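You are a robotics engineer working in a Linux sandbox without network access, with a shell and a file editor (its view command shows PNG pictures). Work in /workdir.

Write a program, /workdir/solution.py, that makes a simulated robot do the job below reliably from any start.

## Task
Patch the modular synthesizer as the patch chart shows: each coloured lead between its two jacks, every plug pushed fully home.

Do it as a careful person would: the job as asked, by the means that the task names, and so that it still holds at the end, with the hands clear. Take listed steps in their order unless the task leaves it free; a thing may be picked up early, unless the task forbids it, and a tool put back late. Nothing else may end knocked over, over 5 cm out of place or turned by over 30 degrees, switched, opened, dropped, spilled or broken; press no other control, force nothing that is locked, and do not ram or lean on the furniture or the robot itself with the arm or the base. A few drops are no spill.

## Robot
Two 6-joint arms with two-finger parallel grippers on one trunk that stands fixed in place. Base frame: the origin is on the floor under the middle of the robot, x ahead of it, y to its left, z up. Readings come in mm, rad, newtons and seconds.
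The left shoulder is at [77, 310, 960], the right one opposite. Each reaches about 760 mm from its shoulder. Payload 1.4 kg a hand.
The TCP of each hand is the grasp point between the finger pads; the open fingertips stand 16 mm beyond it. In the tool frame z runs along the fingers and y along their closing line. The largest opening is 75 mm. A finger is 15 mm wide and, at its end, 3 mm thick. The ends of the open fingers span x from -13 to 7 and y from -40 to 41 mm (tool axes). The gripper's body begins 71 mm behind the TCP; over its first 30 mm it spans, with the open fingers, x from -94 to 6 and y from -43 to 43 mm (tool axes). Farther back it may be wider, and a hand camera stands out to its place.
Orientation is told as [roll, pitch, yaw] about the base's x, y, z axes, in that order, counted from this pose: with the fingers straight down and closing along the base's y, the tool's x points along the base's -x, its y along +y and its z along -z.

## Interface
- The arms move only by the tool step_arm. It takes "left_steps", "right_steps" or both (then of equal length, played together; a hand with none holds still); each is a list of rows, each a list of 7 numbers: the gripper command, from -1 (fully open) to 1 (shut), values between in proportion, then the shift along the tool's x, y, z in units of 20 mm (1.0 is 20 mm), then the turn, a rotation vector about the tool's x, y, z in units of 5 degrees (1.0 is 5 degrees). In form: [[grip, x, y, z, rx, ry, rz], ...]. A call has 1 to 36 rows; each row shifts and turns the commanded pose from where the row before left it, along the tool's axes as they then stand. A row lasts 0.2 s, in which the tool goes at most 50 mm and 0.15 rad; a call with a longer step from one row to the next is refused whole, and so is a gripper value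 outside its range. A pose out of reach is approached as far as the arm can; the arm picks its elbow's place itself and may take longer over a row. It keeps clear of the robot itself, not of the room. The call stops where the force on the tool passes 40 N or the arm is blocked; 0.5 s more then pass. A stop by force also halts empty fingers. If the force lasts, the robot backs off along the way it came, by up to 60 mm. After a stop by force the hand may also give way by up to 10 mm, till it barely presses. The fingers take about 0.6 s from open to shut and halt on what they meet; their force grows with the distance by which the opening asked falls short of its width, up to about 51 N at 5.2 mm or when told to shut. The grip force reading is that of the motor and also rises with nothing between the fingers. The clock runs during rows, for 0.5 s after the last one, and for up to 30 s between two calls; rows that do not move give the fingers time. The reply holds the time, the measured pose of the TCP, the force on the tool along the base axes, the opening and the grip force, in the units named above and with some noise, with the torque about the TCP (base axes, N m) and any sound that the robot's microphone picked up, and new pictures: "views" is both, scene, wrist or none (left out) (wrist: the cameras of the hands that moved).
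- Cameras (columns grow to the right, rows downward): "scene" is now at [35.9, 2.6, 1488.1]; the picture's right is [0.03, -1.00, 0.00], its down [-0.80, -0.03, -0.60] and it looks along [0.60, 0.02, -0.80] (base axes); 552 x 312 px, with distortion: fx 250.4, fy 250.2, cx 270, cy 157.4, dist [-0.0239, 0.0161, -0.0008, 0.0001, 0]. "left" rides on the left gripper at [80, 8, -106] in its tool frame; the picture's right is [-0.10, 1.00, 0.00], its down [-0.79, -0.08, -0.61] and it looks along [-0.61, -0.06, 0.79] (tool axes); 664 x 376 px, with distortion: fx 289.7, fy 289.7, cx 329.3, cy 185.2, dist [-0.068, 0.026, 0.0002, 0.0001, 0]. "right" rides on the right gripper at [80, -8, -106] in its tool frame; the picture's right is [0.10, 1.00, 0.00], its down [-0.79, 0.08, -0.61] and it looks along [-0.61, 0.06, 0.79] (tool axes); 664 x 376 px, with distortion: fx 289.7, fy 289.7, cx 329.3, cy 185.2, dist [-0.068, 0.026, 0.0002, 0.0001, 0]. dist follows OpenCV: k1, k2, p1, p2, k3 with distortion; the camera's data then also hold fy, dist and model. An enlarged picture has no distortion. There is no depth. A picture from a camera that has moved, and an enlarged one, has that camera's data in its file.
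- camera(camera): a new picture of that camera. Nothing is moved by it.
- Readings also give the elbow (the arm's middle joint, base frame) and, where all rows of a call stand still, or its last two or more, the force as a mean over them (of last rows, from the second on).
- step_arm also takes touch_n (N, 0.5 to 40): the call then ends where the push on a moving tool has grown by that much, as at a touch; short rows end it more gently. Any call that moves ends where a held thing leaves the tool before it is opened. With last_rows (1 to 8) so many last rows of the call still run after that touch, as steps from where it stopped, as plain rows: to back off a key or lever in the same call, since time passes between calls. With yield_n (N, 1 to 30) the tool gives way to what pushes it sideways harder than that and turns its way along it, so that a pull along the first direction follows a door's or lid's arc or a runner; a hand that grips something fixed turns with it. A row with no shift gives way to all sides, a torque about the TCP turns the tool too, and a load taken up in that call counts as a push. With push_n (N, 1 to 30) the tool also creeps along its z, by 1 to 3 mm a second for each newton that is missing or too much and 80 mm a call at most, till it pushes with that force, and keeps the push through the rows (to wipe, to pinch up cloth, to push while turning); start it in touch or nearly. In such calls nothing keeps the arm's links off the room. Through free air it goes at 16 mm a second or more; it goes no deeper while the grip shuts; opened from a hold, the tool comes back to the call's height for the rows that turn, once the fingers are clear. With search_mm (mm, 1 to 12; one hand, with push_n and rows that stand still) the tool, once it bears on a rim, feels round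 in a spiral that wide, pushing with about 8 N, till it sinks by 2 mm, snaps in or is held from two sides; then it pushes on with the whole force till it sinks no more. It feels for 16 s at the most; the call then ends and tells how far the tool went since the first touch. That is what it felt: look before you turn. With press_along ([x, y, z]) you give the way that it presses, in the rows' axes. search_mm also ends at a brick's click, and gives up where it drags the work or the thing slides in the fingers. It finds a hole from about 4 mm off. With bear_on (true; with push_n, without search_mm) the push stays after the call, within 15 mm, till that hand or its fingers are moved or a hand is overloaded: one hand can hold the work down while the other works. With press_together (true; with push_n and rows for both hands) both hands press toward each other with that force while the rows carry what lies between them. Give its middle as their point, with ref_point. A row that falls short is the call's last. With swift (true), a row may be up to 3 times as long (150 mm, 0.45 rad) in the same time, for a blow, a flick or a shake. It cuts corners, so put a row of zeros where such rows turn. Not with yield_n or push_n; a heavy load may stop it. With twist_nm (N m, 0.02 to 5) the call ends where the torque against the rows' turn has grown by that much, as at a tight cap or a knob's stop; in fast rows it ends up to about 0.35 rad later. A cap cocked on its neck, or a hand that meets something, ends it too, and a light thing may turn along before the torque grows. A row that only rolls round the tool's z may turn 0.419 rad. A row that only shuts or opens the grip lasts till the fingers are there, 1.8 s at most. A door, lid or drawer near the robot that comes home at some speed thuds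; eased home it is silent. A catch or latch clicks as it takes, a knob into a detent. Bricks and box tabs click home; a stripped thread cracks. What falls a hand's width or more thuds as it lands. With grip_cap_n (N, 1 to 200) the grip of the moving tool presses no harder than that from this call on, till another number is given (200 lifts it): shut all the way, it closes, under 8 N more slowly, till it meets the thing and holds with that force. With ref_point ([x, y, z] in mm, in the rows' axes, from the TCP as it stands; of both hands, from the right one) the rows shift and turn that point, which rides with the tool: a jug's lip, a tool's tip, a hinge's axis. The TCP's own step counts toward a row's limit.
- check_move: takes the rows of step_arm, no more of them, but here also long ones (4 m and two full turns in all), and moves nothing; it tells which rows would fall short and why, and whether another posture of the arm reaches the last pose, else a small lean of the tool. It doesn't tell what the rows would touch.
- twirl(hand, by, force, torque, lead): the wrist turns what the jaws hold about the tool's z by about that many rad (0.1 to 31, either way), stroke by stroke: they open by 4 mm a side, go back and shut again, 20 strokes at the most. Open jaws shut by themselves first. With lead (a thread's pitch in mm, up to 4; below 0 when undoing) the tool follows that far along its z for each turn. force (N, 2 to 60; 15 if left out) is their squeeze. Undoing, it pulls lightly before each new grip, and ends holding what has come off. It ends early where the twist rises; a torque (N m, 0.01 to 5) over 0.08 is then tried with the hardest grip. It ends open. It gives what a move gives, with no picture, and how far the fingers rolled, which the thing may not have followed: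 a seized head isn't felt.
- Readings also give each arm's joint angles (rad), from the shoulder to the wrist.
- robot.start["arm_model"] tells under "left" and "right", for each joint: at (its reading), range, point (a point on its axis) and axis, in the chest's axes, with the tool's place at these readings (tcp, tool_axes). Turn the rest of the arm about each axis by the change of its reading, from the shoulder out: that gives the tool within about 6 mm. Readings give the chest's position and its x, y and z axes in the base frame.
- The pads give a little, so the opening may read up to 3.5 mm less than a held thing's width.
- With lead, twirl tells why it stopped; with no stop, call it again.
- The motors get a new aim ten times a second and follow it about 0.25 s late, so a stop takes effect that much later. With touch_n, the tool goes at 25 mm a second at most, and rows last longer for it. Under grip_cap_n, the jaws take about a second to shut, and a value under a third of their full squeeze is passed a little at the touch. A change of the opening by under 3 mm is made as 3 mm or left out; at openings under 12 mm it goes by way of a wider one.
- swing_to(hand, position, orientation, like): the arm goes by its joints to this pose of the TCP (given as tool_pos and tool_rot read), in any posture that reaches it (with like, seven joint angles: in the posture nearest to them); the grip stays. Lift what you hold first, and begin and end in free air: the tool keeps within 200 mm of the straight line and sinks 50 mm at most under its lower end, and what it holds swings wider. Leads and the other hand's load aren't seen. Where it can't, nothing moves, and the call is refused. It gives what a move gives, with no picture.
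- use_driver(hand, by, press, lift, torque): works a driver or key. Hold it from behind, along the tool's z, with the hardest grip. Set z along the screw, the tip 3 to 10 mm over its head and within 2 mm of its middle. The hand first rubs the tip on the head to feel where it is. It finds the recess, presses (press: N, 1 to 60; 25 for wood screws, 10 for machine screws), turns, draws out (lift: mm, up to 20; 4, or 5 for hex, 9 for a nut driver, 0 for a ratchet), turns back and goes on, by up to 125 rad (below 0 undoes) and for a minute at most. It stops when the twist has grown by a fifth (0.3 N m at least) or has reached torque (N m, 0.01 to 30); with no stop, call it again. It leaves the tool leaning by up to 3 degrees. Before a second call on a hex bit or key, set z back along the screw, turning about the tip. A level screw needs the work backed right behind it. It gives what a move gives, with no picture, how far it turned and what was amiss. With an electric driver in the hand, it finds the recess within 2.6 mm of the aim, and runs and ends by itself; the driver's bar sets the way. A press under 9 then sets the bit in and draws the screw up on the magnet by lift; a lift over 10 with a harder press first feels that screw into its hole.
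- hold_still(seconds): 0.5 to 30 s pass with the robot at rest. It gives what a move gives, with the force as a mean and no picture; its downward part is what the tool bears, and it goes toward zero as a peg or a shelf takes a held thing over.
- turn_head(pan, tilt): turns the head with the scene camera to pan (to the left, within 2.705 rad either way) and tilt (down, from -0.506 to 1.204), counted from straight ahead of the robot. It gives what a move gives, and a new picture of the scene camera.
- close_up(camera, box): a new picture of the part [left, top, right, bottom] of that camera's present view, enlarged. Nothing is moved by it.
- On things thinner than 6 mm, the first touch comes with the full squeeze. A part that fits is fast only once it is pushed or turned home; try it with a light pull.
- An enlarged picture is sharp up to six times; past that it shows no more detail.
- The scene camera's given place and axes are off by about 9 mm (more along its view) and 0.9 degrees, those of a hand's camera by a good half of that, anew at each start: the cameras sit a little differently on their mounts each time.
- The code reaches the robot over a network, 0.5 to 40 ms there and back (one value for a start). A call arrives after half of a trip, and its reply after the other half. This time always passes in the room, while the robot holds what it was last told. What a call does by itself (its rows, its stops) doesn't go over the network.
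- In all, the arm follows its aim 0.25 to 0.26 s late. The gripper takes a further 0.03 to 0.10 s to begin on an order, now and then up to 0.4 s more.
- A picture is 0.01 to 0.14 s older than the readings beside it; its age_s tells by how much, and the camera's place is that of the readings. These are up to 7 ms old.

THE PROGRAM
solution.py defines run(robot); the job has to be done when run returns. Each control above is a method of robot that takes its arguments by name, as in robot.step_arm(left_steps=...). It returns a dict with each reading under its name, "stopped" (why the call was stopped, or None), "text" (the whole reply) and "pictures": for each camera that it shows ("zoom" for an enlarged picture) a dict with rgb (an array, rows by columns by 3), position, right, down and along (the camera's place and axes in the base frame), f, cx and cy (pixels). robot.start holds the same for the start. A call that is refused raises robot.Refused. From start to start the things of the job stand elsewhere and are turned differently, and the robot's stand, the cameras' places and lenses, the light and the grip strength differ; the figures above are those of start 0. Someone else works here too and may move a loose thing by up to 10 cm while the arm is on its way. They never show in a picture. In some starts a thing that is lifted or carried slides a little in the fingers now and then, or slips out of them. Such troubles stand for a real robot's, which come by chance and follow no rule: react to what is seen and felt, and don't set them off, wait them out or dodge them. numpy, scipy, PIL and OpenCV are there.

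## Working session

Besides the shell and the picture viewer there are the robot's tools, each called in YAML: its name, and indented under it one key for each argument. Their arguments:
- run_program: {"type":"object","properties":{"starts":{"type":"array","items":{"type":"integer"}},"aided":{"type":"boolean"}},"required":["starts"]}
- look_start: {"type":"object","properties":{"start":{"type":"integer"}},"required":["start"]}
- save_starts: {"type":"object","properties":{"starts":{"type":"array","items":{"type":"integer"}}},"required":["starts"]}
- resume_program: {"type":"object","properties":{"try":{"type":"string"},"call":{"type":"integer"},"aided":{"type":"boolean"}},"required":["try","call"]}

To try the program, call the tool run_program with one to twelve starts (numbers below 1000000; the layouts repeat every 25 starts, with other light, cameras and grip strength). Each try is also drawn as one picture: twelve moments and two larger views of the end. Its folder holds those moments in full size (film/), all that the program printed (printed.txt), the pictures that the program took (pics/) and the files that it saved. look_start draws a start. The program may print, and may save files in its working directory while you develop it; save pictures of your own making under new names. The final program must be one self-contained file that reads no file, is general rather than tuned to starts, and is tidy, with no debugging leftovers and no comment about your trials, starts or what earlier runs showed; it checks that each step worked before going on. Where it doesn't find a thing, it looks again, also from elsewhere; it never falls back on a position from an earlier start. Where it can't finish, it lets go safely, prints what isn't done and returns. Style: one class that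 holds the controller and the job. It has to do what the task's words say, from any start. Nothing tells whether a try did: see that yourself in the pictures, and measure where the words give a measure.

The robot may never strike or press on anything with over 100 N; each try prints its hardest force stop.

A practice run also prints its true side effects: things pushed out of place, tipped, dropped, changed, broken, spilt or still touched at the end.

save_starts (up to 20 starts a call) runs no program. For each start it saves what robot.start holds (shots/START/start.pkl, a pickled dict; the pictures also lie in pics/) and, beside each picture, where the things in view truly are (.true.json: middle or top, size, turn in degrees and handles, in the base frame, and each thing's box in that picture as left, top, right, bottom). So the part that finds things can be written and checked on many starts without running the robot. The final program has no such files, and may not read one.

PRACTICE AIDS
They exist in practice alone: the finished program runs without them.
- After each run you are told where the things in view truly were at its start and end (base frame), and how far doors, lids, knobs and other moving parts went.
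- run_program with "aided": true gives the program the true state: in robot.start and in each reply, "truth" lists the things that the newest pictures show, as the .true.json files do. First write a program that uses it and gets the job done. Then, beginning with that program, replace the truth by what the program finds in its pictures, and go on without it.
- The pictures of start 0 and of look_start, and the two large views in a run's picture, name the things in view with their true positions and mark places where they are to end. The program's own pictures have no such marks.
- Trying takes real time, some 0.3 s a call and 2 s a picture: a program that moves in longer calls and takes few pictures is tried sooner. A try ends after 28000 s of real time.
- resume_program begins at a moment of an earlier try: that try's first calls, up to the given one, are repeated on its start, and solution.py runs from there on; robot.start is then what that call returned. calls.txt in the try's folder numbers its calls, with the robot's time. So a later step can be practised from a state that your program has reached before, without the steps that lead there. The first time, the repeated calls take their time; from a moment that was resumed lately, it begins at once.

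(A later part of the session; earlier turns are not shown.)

View /tmp/m.png

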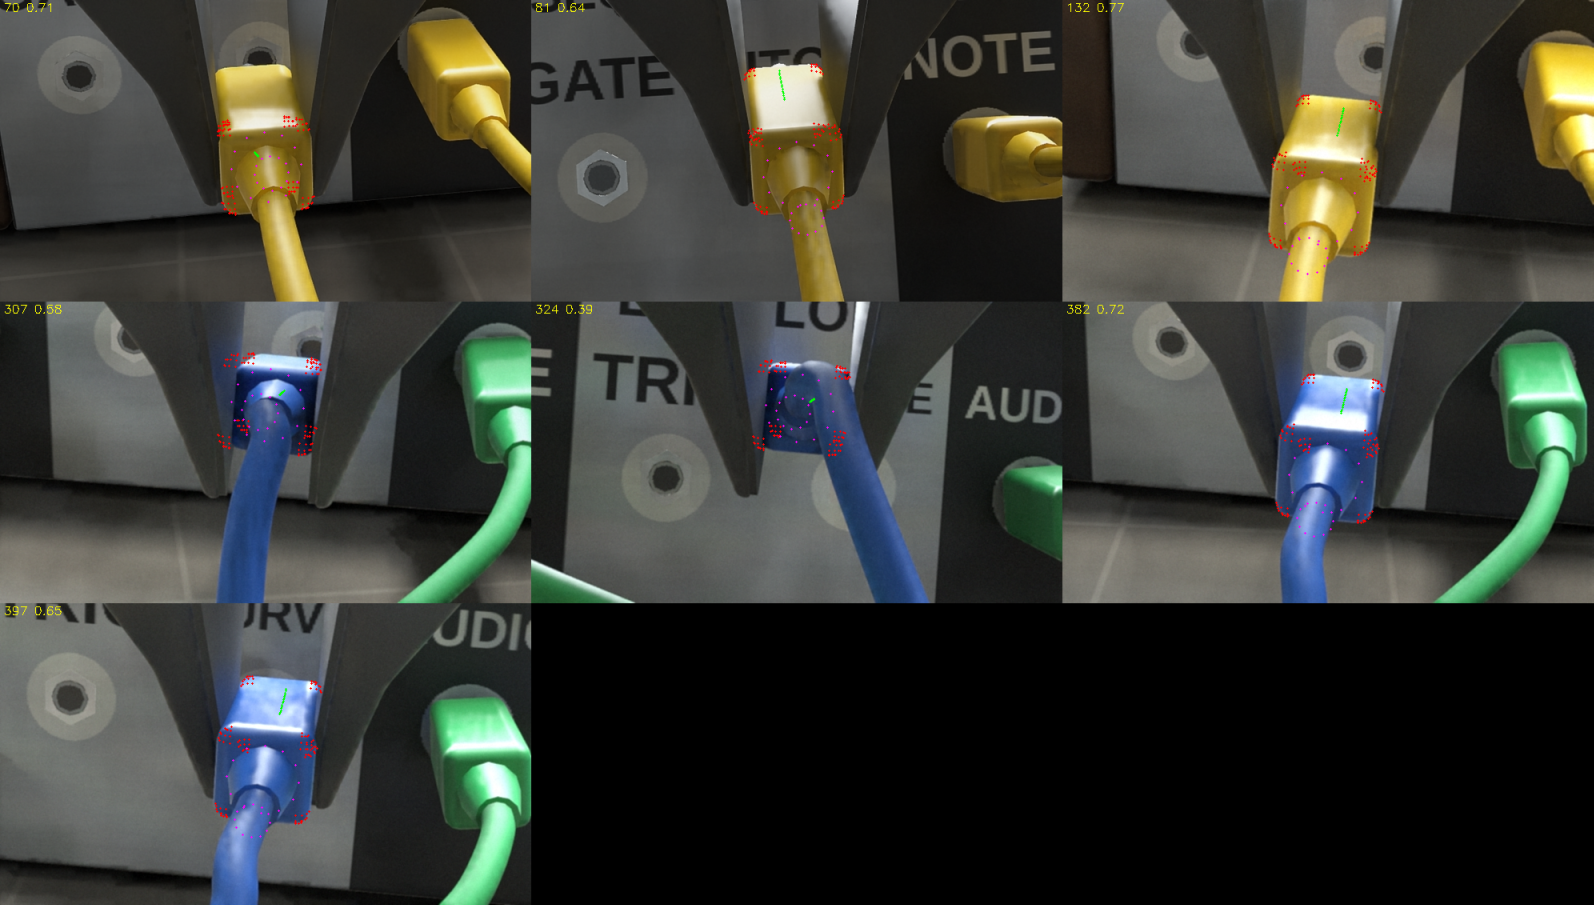

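```bash
cd /workdir && cat > /tmp/p.py <<'E'
import sys,re,glob,numpy as np
JY=(4.5-np.arange(10))*33
rows=[]
for a in sys.argv[1:]:
  for d in sorted(glob.glob('/workdir/runs/'+a+'*')):
    last=None;pressed=False;tr=None
    for l in open(d+'/printed.txt'):
        m=re.match(r'\[(\d+) t(\d+)\] +(.*)',l)
        if not m: continue
        n,t,x=m.groups()
        if x.startswith('START_PLUG'): j=int(x.split()[-1]);hand=x.split()[2];last=None;first=True
        elif x.startswith('held foot'): first=True
        elif x.startswith('press'): pressed=True
        elif x.startswith('synth by') and 'pin' in x:
            v=np.array(re.search(r'pin \[(.*?)\]',x).group(1).split(),float)-[0,JY[j],30]
            if pressed and first: rows.append((d[-11:],n,hand,j,last,v));first=False
            pressed=False;last=v
np.set_printoptions(precision=1,suppress=True)
for r in sorted(rows,key=lambda r:r[4][2]): print(*r,'HIT' if r[5][0]>3.5 else 'slid' if r[5][0]<-4 else 'miss')
E
python3 /tmp/p.py 022
```

```text
022_start21 322 right 6 [-9.5 -0.9 -3.7] [-6.2  1.9  5. ] slid
022_start21 434 right 6 [-3.6  0.  -1.8] [ 8.4  0.  -0.3] HIT
/022_start0 372 right 6 [-3.4  0.2 -1.6] [ 9.5 -0.2 -0.1] HIT
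/022_start6 264 left 8 [-3.  -0.1 -1.1] [ 8.2  0.2 -0.4] HIT
/022_start0 275 right 8 [-2.8  0.1 -0.9] [ 7.  -0.3  0.1] HIT
/022_start6 366 left 0 [-3.2  0.5 -0.8] [5.8 0.8 0.7] HIT
/022_start0 49 left 2 [-2.9 -0.9 -0.5] [6.5 0.1 0.1] HIT
/022_start0 251 right 8 [-1.9 -0.5 -0.5] [-5.1 -1.7 -2.9] slid
022_start21 74 right 4 [-5.   0.2 -0.5] [ 9.4  0.1 -0.1] HIT
/022_start0 240 right 8 [-2.4  0.  -0.4] [-11.4   3.7  -3.4] slid
022_start21 231 right 8 [-3.7  0.7 -0.4] [7.3 0.  0.1] HIT
022_start21 395 right 6 [-2.8 -1.2 -0.4] [1.6 0.  2.4] miss
/022_start0 200 right 4 [-1.8 -0.3 -0.2] [ 9.3  0.7 -0.1] HIT
022_start21 112 right 2 [-3.   0.3 -0.2] [8.5 0.2 0.1] HIT
/022_start0 90 left 1 [-3.3  0.3 -0.1] [-32.4  -6.7  -0.4] slid
022_start10 60 right 7 [-5.1  0.7 -0.1] [ 8.1  0.6 -0.2] HIT
022_start21 406 right 6 [-2.  -0.2 -0.1] [3.2 0.5 2.5] miss
/022_start0 79 left 1 [-2.2 -0.8  0. ] [ 1.7 -1.   0.2] miss
022_start21 47 right 7 [-3.3  0.6  0. ] [ 8.2  0.2 -0.3] HIT
/022_start6 296 left 6 [-1.9  0.8  0. ] [7.9 0.6 0.2] HIT
/022_start0 124 left 1 [-3.8  0.1  0.1] [8.2 0.5 0. ] HIT
022_start10 128 left 2 [-2.5 -0.3  0.2] [6.2 0.7 0.6] HIT
022_start10 163 left 1 [-2.9  0.7  0.2] [6.3 0.6 0.6] HIT
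022_start10 231 right 8 [-3.7  1.   0.2] [8.3 0.7 0. ] HIT
022_start21 183 right 8 [-2.  -0.7  0.2] [-36.8   9.2   3.9] slid
022_start21 192 right 8 [-3.5 -0.2  0.2] [-1.6  0.9 -2.3] miss
022_start21 139 right 1 [-4.7  0.7  0.3] [ 6.6  0.3 -0.1] HIT
/022_start6 48 left 2 [-3.4  0.1  0.3] [7.6 0.5 0.2] HIT
/022_start6 147 left 7 [-3.8  0.7  0.3] [ 8.2  0.7 -0.2] HIT
022_start10 176 left 1 [-3.2  0.3  0.4] [ 6.4  0.8 -0.3] HIT
/022_start6 176 left 4 [-2.6  0.2  0.4] [ 8.   0.4 -0.1] HIT
/022_start0 335 right 6 [-3.   0.7  0.5] [0.4 1.8 1.5] miss
022_start21 222 right 8 [-2.4 -0.6  0.5] [-8.   1.9  2.3] slid
/022_start0 361 right 6 [-1.2  0.4  0.6] [1.3 1.4 2. ] miss
022_start10 272 right 6 [-1.3  0.   0.6] [ 8.6  0.7 -0.1] HIT
/022_start0 262 right 8 [-4.2 -0.8  0.7] [-8.3 -2.5  1.2] slid
022_start21 423 right 6 [-0.6  0.9  0.7] [2.8 1.1 2.3] miss
022_start10 51 right 7 [-3.4 -1.   0.8] [-1.2 -0.9 -0.9] miss
022_start10 88 right 4 [-2.7  0.2  0.8] [11.1  0.5 -0.6] HIT
/022_start0 352 right 6 [-3.  -1.1  0.9] [1.  1.2 3.4] miss
/022_start0 99 left 1 [-2.8 -0.8  1.1] [-17.9  -1.3   4.9] slid
/022_start0 171 right 7 [-1.5  2.2  1.2] [7.9 0.3 0.1] HIT
/022_start6 105 left 1 [-3.5  0.4  1.2] [7.3 0.6 0.1] HIT
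```

```bash
cd /workdir && grep -h -B1 -A0 "stroke" runs/022_start*/printed.txt | grep -v '^--' | cut -c1-200 | grep -v jaws | head -90
```

```text
[58 t72]    stroke 23.0 7.5 True l tip[-9.3 84.1 31.9] lag[0.  0.7 0.8] w11.1[2.1, -1.4, 0.0] | r tip[30.6 22.  74.6] lag[ 1.6 -2.3  2.8] w0.0[-2.4, -0.3, 3.1]
    > 59 heard: snap
[59 t76]    stroke 26.0 2.1 True l tip[-8.  83.9 31.6] lag[ 1.2 -0.1 -0.3] w11.1[3.9, -2.6, -1.0] | r tip[31.1 24.7 74.7] lag[0.7 2.6 3. ] w0.0[-6.5, -1.9, 0.0]
[133 t155]    stroke 26.0 5.8 True l tip[-13.1 117.6  31.6] lag[-1.2  0.8  0.6] w11.1[-3.9, -0.8, -0.2] | r tip[27.5 66.7 74.4] lag[-3.   6.4  3.1] w0.0[-0.9, -0.3, 1.0]
    > 134 heard: snap
[134 t161]    stroke 29.0 3.3 True l tip[ -0.9 117.6  36.4] lag[10.5  0.1  4.2] w11.1[5.3, 0.3, -6.0] | r tip[30.6 68.8 76.6] lag[3.1 1.9 4.9] w0.0[2.9, 1.9, 0.3]
    > 180 heard: snap
[180 t220]    stroke 29.0 6.1 True r tip[ -3.5 -86.   27.4] lag[10.4 -1.9  1.4] w11.2[8.5, -2.6, 0.3] | l tip[ 29.6 -25.3  75. ] lag[ 1.8 -1.8  3.6] w0.0[-6.6, 3.5, -0.6]
    > 209 heard: snap
[209 t256]    stroke 29.0 4.7 True r tip[-9.4 15.6 28.6] lag[2.3 0.3 0.4] w11.1[0.1, -0.8, 0.4] | l tip[28.7 77.3 75. ] lag[1.  1.3 3.9] w0.0[2.7, -1.1, 0.1]
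    STOPPED 296 stopped in row 8 (left hand): the arm was blocked (hand on something outside); the commanded pose is now the measured one
[296 t349]    stroke 29.0 7.6 False r tip[  -5.3 -118.7   31.3] lag[0. 0. 0.] w11.1[-4.2, -1.1, 2.0] | l tip[ 35.7 -28.4  73.6] lag[0. 0. 0.] w0.0[-3.7, 1.6, -0.2]
    STOPPED 297 stopped in row 8 (left hand): the arm was blocked (hand on something outside); the commanded pose is now the measured one
[297 t351]    stroke 32.0 -5.3 False r tip[  -5.7 -118.6   31.3] lag[0. 0. 0.] w11.1[-1.4, -1.3, -0.3] | l tip[ 20.4 -33.   74.1] lag[0. 0. 0.] w0.0[-9.0, 4.6, 1.2]
    STOPPED 309 stopped in row 8 (left hand): the arm was blocked (hand on something outside); the commanded pose is now the measured one
[309 t367]    stroke 29.0 4.0 False r tip[ -11.3 -117.9   29.8] lag[0. 0. 0.] w11.1[-4.0, -1.8, 0.8] | l tip[ 29.2 -26.9  73.8] lag[0. 0. 0.] w0.0[-6.8, 3.6, 0.2]
    > 381 heard: snap
[381 t434]    stroke 29.0 4.5 True r tip[ -8.3 -51.5  28.8] lag[ 3.8 -1.3  0.5] w11.1[-1.3, -1.0, 0.5] | l tip[28.8 11.7 75.5] lag[0.6 2.  4.4] w0.0[5.8, -2.5, 0.6]
[69 t82]    stroke 23.0 5.9 True r tip[ -7.8 -85.8  27.8] lag[ 1.3 -0.3  0.1] w11.0[-1.1, 1.9, 3.3] | l tip[ 29.7 -27.1  73.9] lag[-0.  -1.3  3.2] w0.0[-6.8, 4.5, 1.6]
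    > 70 heard: snap
[70 t86]    stroke 26.0 0.8 True r tip[ -6.3 -85.9  28. ] lag[1.4 0.  0.1] w11.0[-5.8, -2.4, 4.2] | l tip[ 27.3 -28.7  74.4] lag[-2.3 -1.4  3.4] w0.0[3.2, -1.3, 1.1]
    > 97 heard: snap
[97 t120]    stroke 26.0 2.9 True r tip[-11.1  17.4  29.5] lag[4.3 0.9 0.3] w11.0[3.3, 4.8, -0.4] | l tip[28.9 75.5 74.2] lag[0.1 0.1 3.6] w0.0[2.4, 0.1, 0.8]
[141 t186]    stroke 26.0 8.5 True l tip[-4.3 88.8 30.3] lag[-1.9  1.4  0.4] w11.0[-1.7, -0.8, 5.0] | r tip[24.9 25.5 72.6] lag[-1.2  1.2  2.7] w0.0[-7.5, -5.6, 1.8]
[142 t190]    stroke 29.0 4.0 True l tip[-3.5 87.2 30.9] lag[-1.2 -1.5  0.7] w11.0[-2.1, 1.8, 0.2] | r tip[26.7 24.5 75. ] lag[ 1.8 -1.   5.3] w0.0[-4.3, -2.5, -1.5]
    > 143 heard: snap
[143 t195]    stroke 32.0 3.2 True l tip[11.1 89.  34.1] lag[13.2  2.   2.8] w11.2[7.2, 0.7, -5.6] | r tip[29.7 25.7 76.9] lag[2.9 1.1 4.7] w0.0[2.8, 2.5, -0.1]
[187 t251]    stroke 29 6.8 True l tip[ 23.2 122.5  34.8] lag[15.4  1.4  5.3] w11.0[8.4, -1.9, -9.8] | r tip[32.2 57.9 76.3] lag[2.9 1.6 6.3] w0.0[2.2, 0.7, 1.5]
    > 200 heard: snap
[200 t271]    stroke 29 2.7 True l tip[ -4.9 115.   32.2] lag[ 9.  -0.1  3.5] w11.0[5.2, -2.7, -10.2] | r tip[27.4 57.4 76. ] lag[-1.1 -0.7  6.3] w0.0[-0.8, -0.3, 0.2]
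    > 240 heard: snap
[240 t331]    stroke 29 5.7 True r tip[ -11.5 -115.6   29.9] lag[2.3 1.4 0.6] w11.0[1.8, 1.1, -2.9] | l tip[ 31.4 -57.3  72.9] lag[ 1.4 -1.1  2.7] w0.0[-10.3, 3.4, 0.2]
    > 281 heard: snap
[281 t384]    stroke 29 5.4 True r tip[ -9.8 -51.1  28.8] lag[ 3.4 -0.2  0.2] w11.0[0.9, 4.0, -0.7] | l tip[30.4 10.3 73.2] lag[ 1.2 -0.2  3.8] w0.0[8.2, -1.2, 1.1]
    > 56 heard: snap
[56 t71]    stroke 23.0 5.8 True r tip[-10.4 -82.9  29.2] lag[ 1.9 -0.1  0.1] w10.9[2.0, 0.5, -0.7] | l tip[ 29.1 -23.5  72.8] lag[1.2 1.1 3.6] w0.0[4.5, -3.3, 1.4]
    > 83 heard: snap
[83 t107]    stroke 23.0 4.6 True r tip[-11.8  17.5  28.2] lag[ 1.7  1.1 -0.4] w11.2[2.3, -1.2, -0.3] | l tip[28.6 72.3 72.2] lag[-1.3 -2.   2.6] w0.0[-6.2, 5.1, 1.3]
    > 121 heard: snap
[121 t164]    stroke 23.0 5.5 True r tip[-10.3  84.1  28.9] lag[2.4 0.1 0. ] w10.9[1.0, -0.3, 0.1] | l tip[ 28.4 140.6  72.7] lag[-0.3 -0.4  3.3] w0.0[-4.6, 0.5, -0.4]
[150 t204]    stroke 23.0 8.3 True l tip[-18.7 117.1  28.8] lag[-1.5  1.8 -0. ] w10.9[-3.2, 1.1, 1.4] | r tip[30.3 56.8 74. ] lag[ 2.1 -0.3  4. ] w0.0[-2.4, -0.4, -0.2]
[151 t208]    stroke 26.0 3.6 True l tip[-18.  117.   29.4] lag[-1.  -0.1  0.6] w10.9[2.2, -5.8, -1.5] | r tip[29.9 57.9 73.5] lag[-0.2  0.9  2.4] w0.0[-4.4, -1.0, 0.3]
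    > 152 heard: snap
[152 t212]    stroke 29.0 3.0 True l tip[-16.7 115.2  29.1] lag[ 0.4 -1.7 -0.3] w10.9[1.9, 2.5, -2.0] | r tip[29.  60.  75.2] lag[-0.9  2.   4.4] w0.0[1.2, 0.8, 0.7]
    > 240 heard: snap
[240 t312]    stroke 29.0 6.7 True r tip[  24.  -120.8   35.6] lag[14.5  0.3  5.2] w10.5[6.2, 1.1, -4.5] | l tip[ 21.6 -25.6  60.3] lag[-5.6  2.1 -7.7] w0.0[2.7, -2.3, -0.5]
[443 t522]    stroke 29.0 5.6 True r tip[-11.3 -48.6  28. ] lag[ 2.3 -0.9  1. ] w10.9[1.9, 2.6, -0.6] | l tip[27.5  9.4 71.4] lag[0.3 0.4 3.2] w0.0[-0.3, 0.0, 0.9]
[444 t527]    stroke 32.0 -0.3 True r tip[ -3.8 -49.6  28.3] lag[ 7.3 -1.1  0. ] w11.2[6.7, 0.5, -4.2] | l tip[28.4  6.4 74. ] lag[ 0.9 -2.7  5.4] w0.0[1.2, -1.6, 1.2]
    > 454 heard: snap
[454 t544]    stroke 29.0 3.2 True r tip[ -9.4 -48.2  26.9] lag[ 2.7 -1.7 -0.3] w10.9[1.2, -0.6, -0.1] | l tip[26.6  3.  70.9] lag[-3.1 -4.9  2.6] w0.0[-9.0, 6.3, 0.7]
[57 t72]    stroke 23.0 6.4 True l tip[-19.3  83.7  27.4] lag[-1.7  1.   0.2] w10.9[-6.0, -1.2, 1.8] | r tip[30.5 23.9 72.6] lag[2.  0.5 2.5] w0.0[-8.0, -6.1, 0.8]
[58 t75]    stroke 26.0 3.8 True l tip[-17.3  83.4  27.4] lag[ 0.2 -0.4 -0. ] w10.9[-2.2, -0.8, 4.4] | r tip[24.7 25.8 73.5] lag[-5.5  1.7  3.7] w0.0[-3.4, -2.2, 0.2]
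[59 t79]    stroke 29.0 1.8 True l tip[-16.9  83.5  28. ] lag[ 0.3 -0.   0.6] w10.9[-4.8, 1.7, 0.2] | r tip[20.8 32.1 73.3] lag[-3.6  6.2  2.6] w0.0[-8.6, -6.7, 0.6]
    > 69 heard: snap
[69 t96]    stroke 23.0 2.2 True l tip[-14.9  83.1  26.8] lag[ 1.4  0.6 -0.1] w11.2[-0.2, -1.7, 1.7] | r tip[23.5 28.4 73.3] lag[-3.8  5.4  3.1] w0.0[3.2, 1.2, 1.0]
    > 114 heard: snap
[114 t147]    stroke 23.0 6.7 True l tip[ -7.6 117.3  28.6] lag[ 1.7 -0.3  0.5] w10.9[-0.2, 0.2, -1.9] | r tip[26.8 61.3 73.9] lag[-2.7  3.1  3.5] w0.0[2.3, 1.1, -0.6]
    > 156 heard: snap
[156 t206]    stroke 23.0 5.8 True l tip[-12.4 -82.9  32.3] lag[ 2.5 -0.2  1. ] w10.9[3.0, -3.9, -3.3] | r tip[  28.4 -138.8   73.4] lag[-0.1  2.5  4. ] w0.0[1.1, -1.0, -1.2]
    > 185 heard: snap
[185 t243]    stroke 23.0 6.0 True l tip[-13.8  16.2  30.3] lag[ 1.7 -0.8  0.9] w10.9[3.1, -2.1, -2.4] | r tip[ 27.1 -39.6  72.8] lag[-1.1  2.2  3.1] w0.0[-7.0, -3.4, 1.1]
[275 t380]    stroke 23.0 8.9 True r tip[ -18.2 -118.9   29.7] lag[-2.1 -0.3  0.4] w10.9[-0.1, 1.4, -0.2] | l tip[ 30.3 -57.8  72.6] lag[ 0.  -0.8  3.3] w0.0[-8.3, 3.2, 2.0]
[276 t384]    stroke 26.0 4.2 True r tip[ -17.2 -118.6   30.3] lag[-1.2  0.2  0.5] w10.9[6.0, 4.8, -3.5] | l tip[ 32.  -57.1  73.1] lag[1.7 0.7 3.5] w0.0[-5.6, 2.1, 1.0]
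[277 t387]    stroke 29.0 3.2 True r tip[ -17.1 -118.3   30.1] lag[-1.1  0.3 -0.1] w10.9[-0.7, -0.2, 1.2] | l tip[ 31.6 -57.8  73.4] lag[-0.4 -0.7  3.2] w0.0[0.2, -0.7, 1.8]
    > 278 heard: snap
[278 t391]    stroke 32.0 3.1 True r tip[  -5.7 -118.3   32.1] lag[10.  -0.1  1.6] w10.9[6.5, 0.2, -0.5] | l tip[ 30.7 -60.4  73.5] lag[-0.8 -2.5  3. ] w0.0[-0.1, 0.4, -0.7]
    > 305 heard: snap
[305 t427]    stroke 29 6.1 True l tip[-14.7 -48.7  30.7] lag[2.3 0.3 0.7] w10.9[2.2, -3.4, -1.4] | r tip[  30.2 -110.6   72.2] lag[ 1.3 -1.3  2.9] w0.0[-8.9, -1.8, 0.9]
    STOPPED 379 stopped in row 9 (right hand): the arm was blocked (hand on something outside); the commanded pose is now the measured one
[379 t530]    stroke 29 9.5 False l tip[-12.5 153.1  27.8] lag[0. 0. 0.] w10.9[-2.2, 0.1, -1.3] | r tip[28.8 90.3 73.1] lag[0. 0. 0.] w0.0[-9.3, -7.8, -0.3]
    STOPPED 380 stopped in row 8 (right hand): the arm was blocked (hand on something outside); the commanded pose is now the measured one
[380 t533]    stroke 32 7.8 False l tip[-12.9 153.4  28. ] lag[0. 0. 0.] w10.9[-0.8, -1.4, -0.8] | r tip[20.9 90.8 74.3] lag[0. 0. 0.] w0.0[-10.9, -8.6, -0.4]
    STOPPED 381 stopped in row 8 (right hand): the arm was blocked (hand on something outside); the commanded pose is now the measured one
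[381 t535]    stroke 35 8.1 False l tip[-12.5 153.3  27.8] lag[0. 0. 0.] w10.9[-3.6, 0.9, -0.3] | r tip[11.2 90.8 72.9] lag[0. 0. 0.] w0.0[-7.6, -6.8, 0.0]
    STOPPED 393 stopped in row 14 (left hand): the force on the tool passed its limit at 40 N (the readings are from after the stop); the commanded pose is now the measured one
[393 t553]    stroke 29 6.7 False l tip[ -5.4 151.5  29.2] lag[0. 0. 0.] w10.9[-1.6, -0.9, -3.8] | r tip[31.2 79.9 75.9] lag[0. 0. 0.] w0.0[0.5, -0.7, 0.4]
    STOPPED 405 stopped in row 9 (right hand): the arm was blocked (hand on something outside); the commanded pose is now the measured one
[405 t570]    stroke 29 2.7 False l tip[-17.4 149.9  26.8] lag[0. 0. 0.] w10.9[-1.4, -0.8, -1.4] | r tip[26.2 75.  72.7] lag[0. 0. 0.] w0.0[-12.2, -9.4, 0.6]
```

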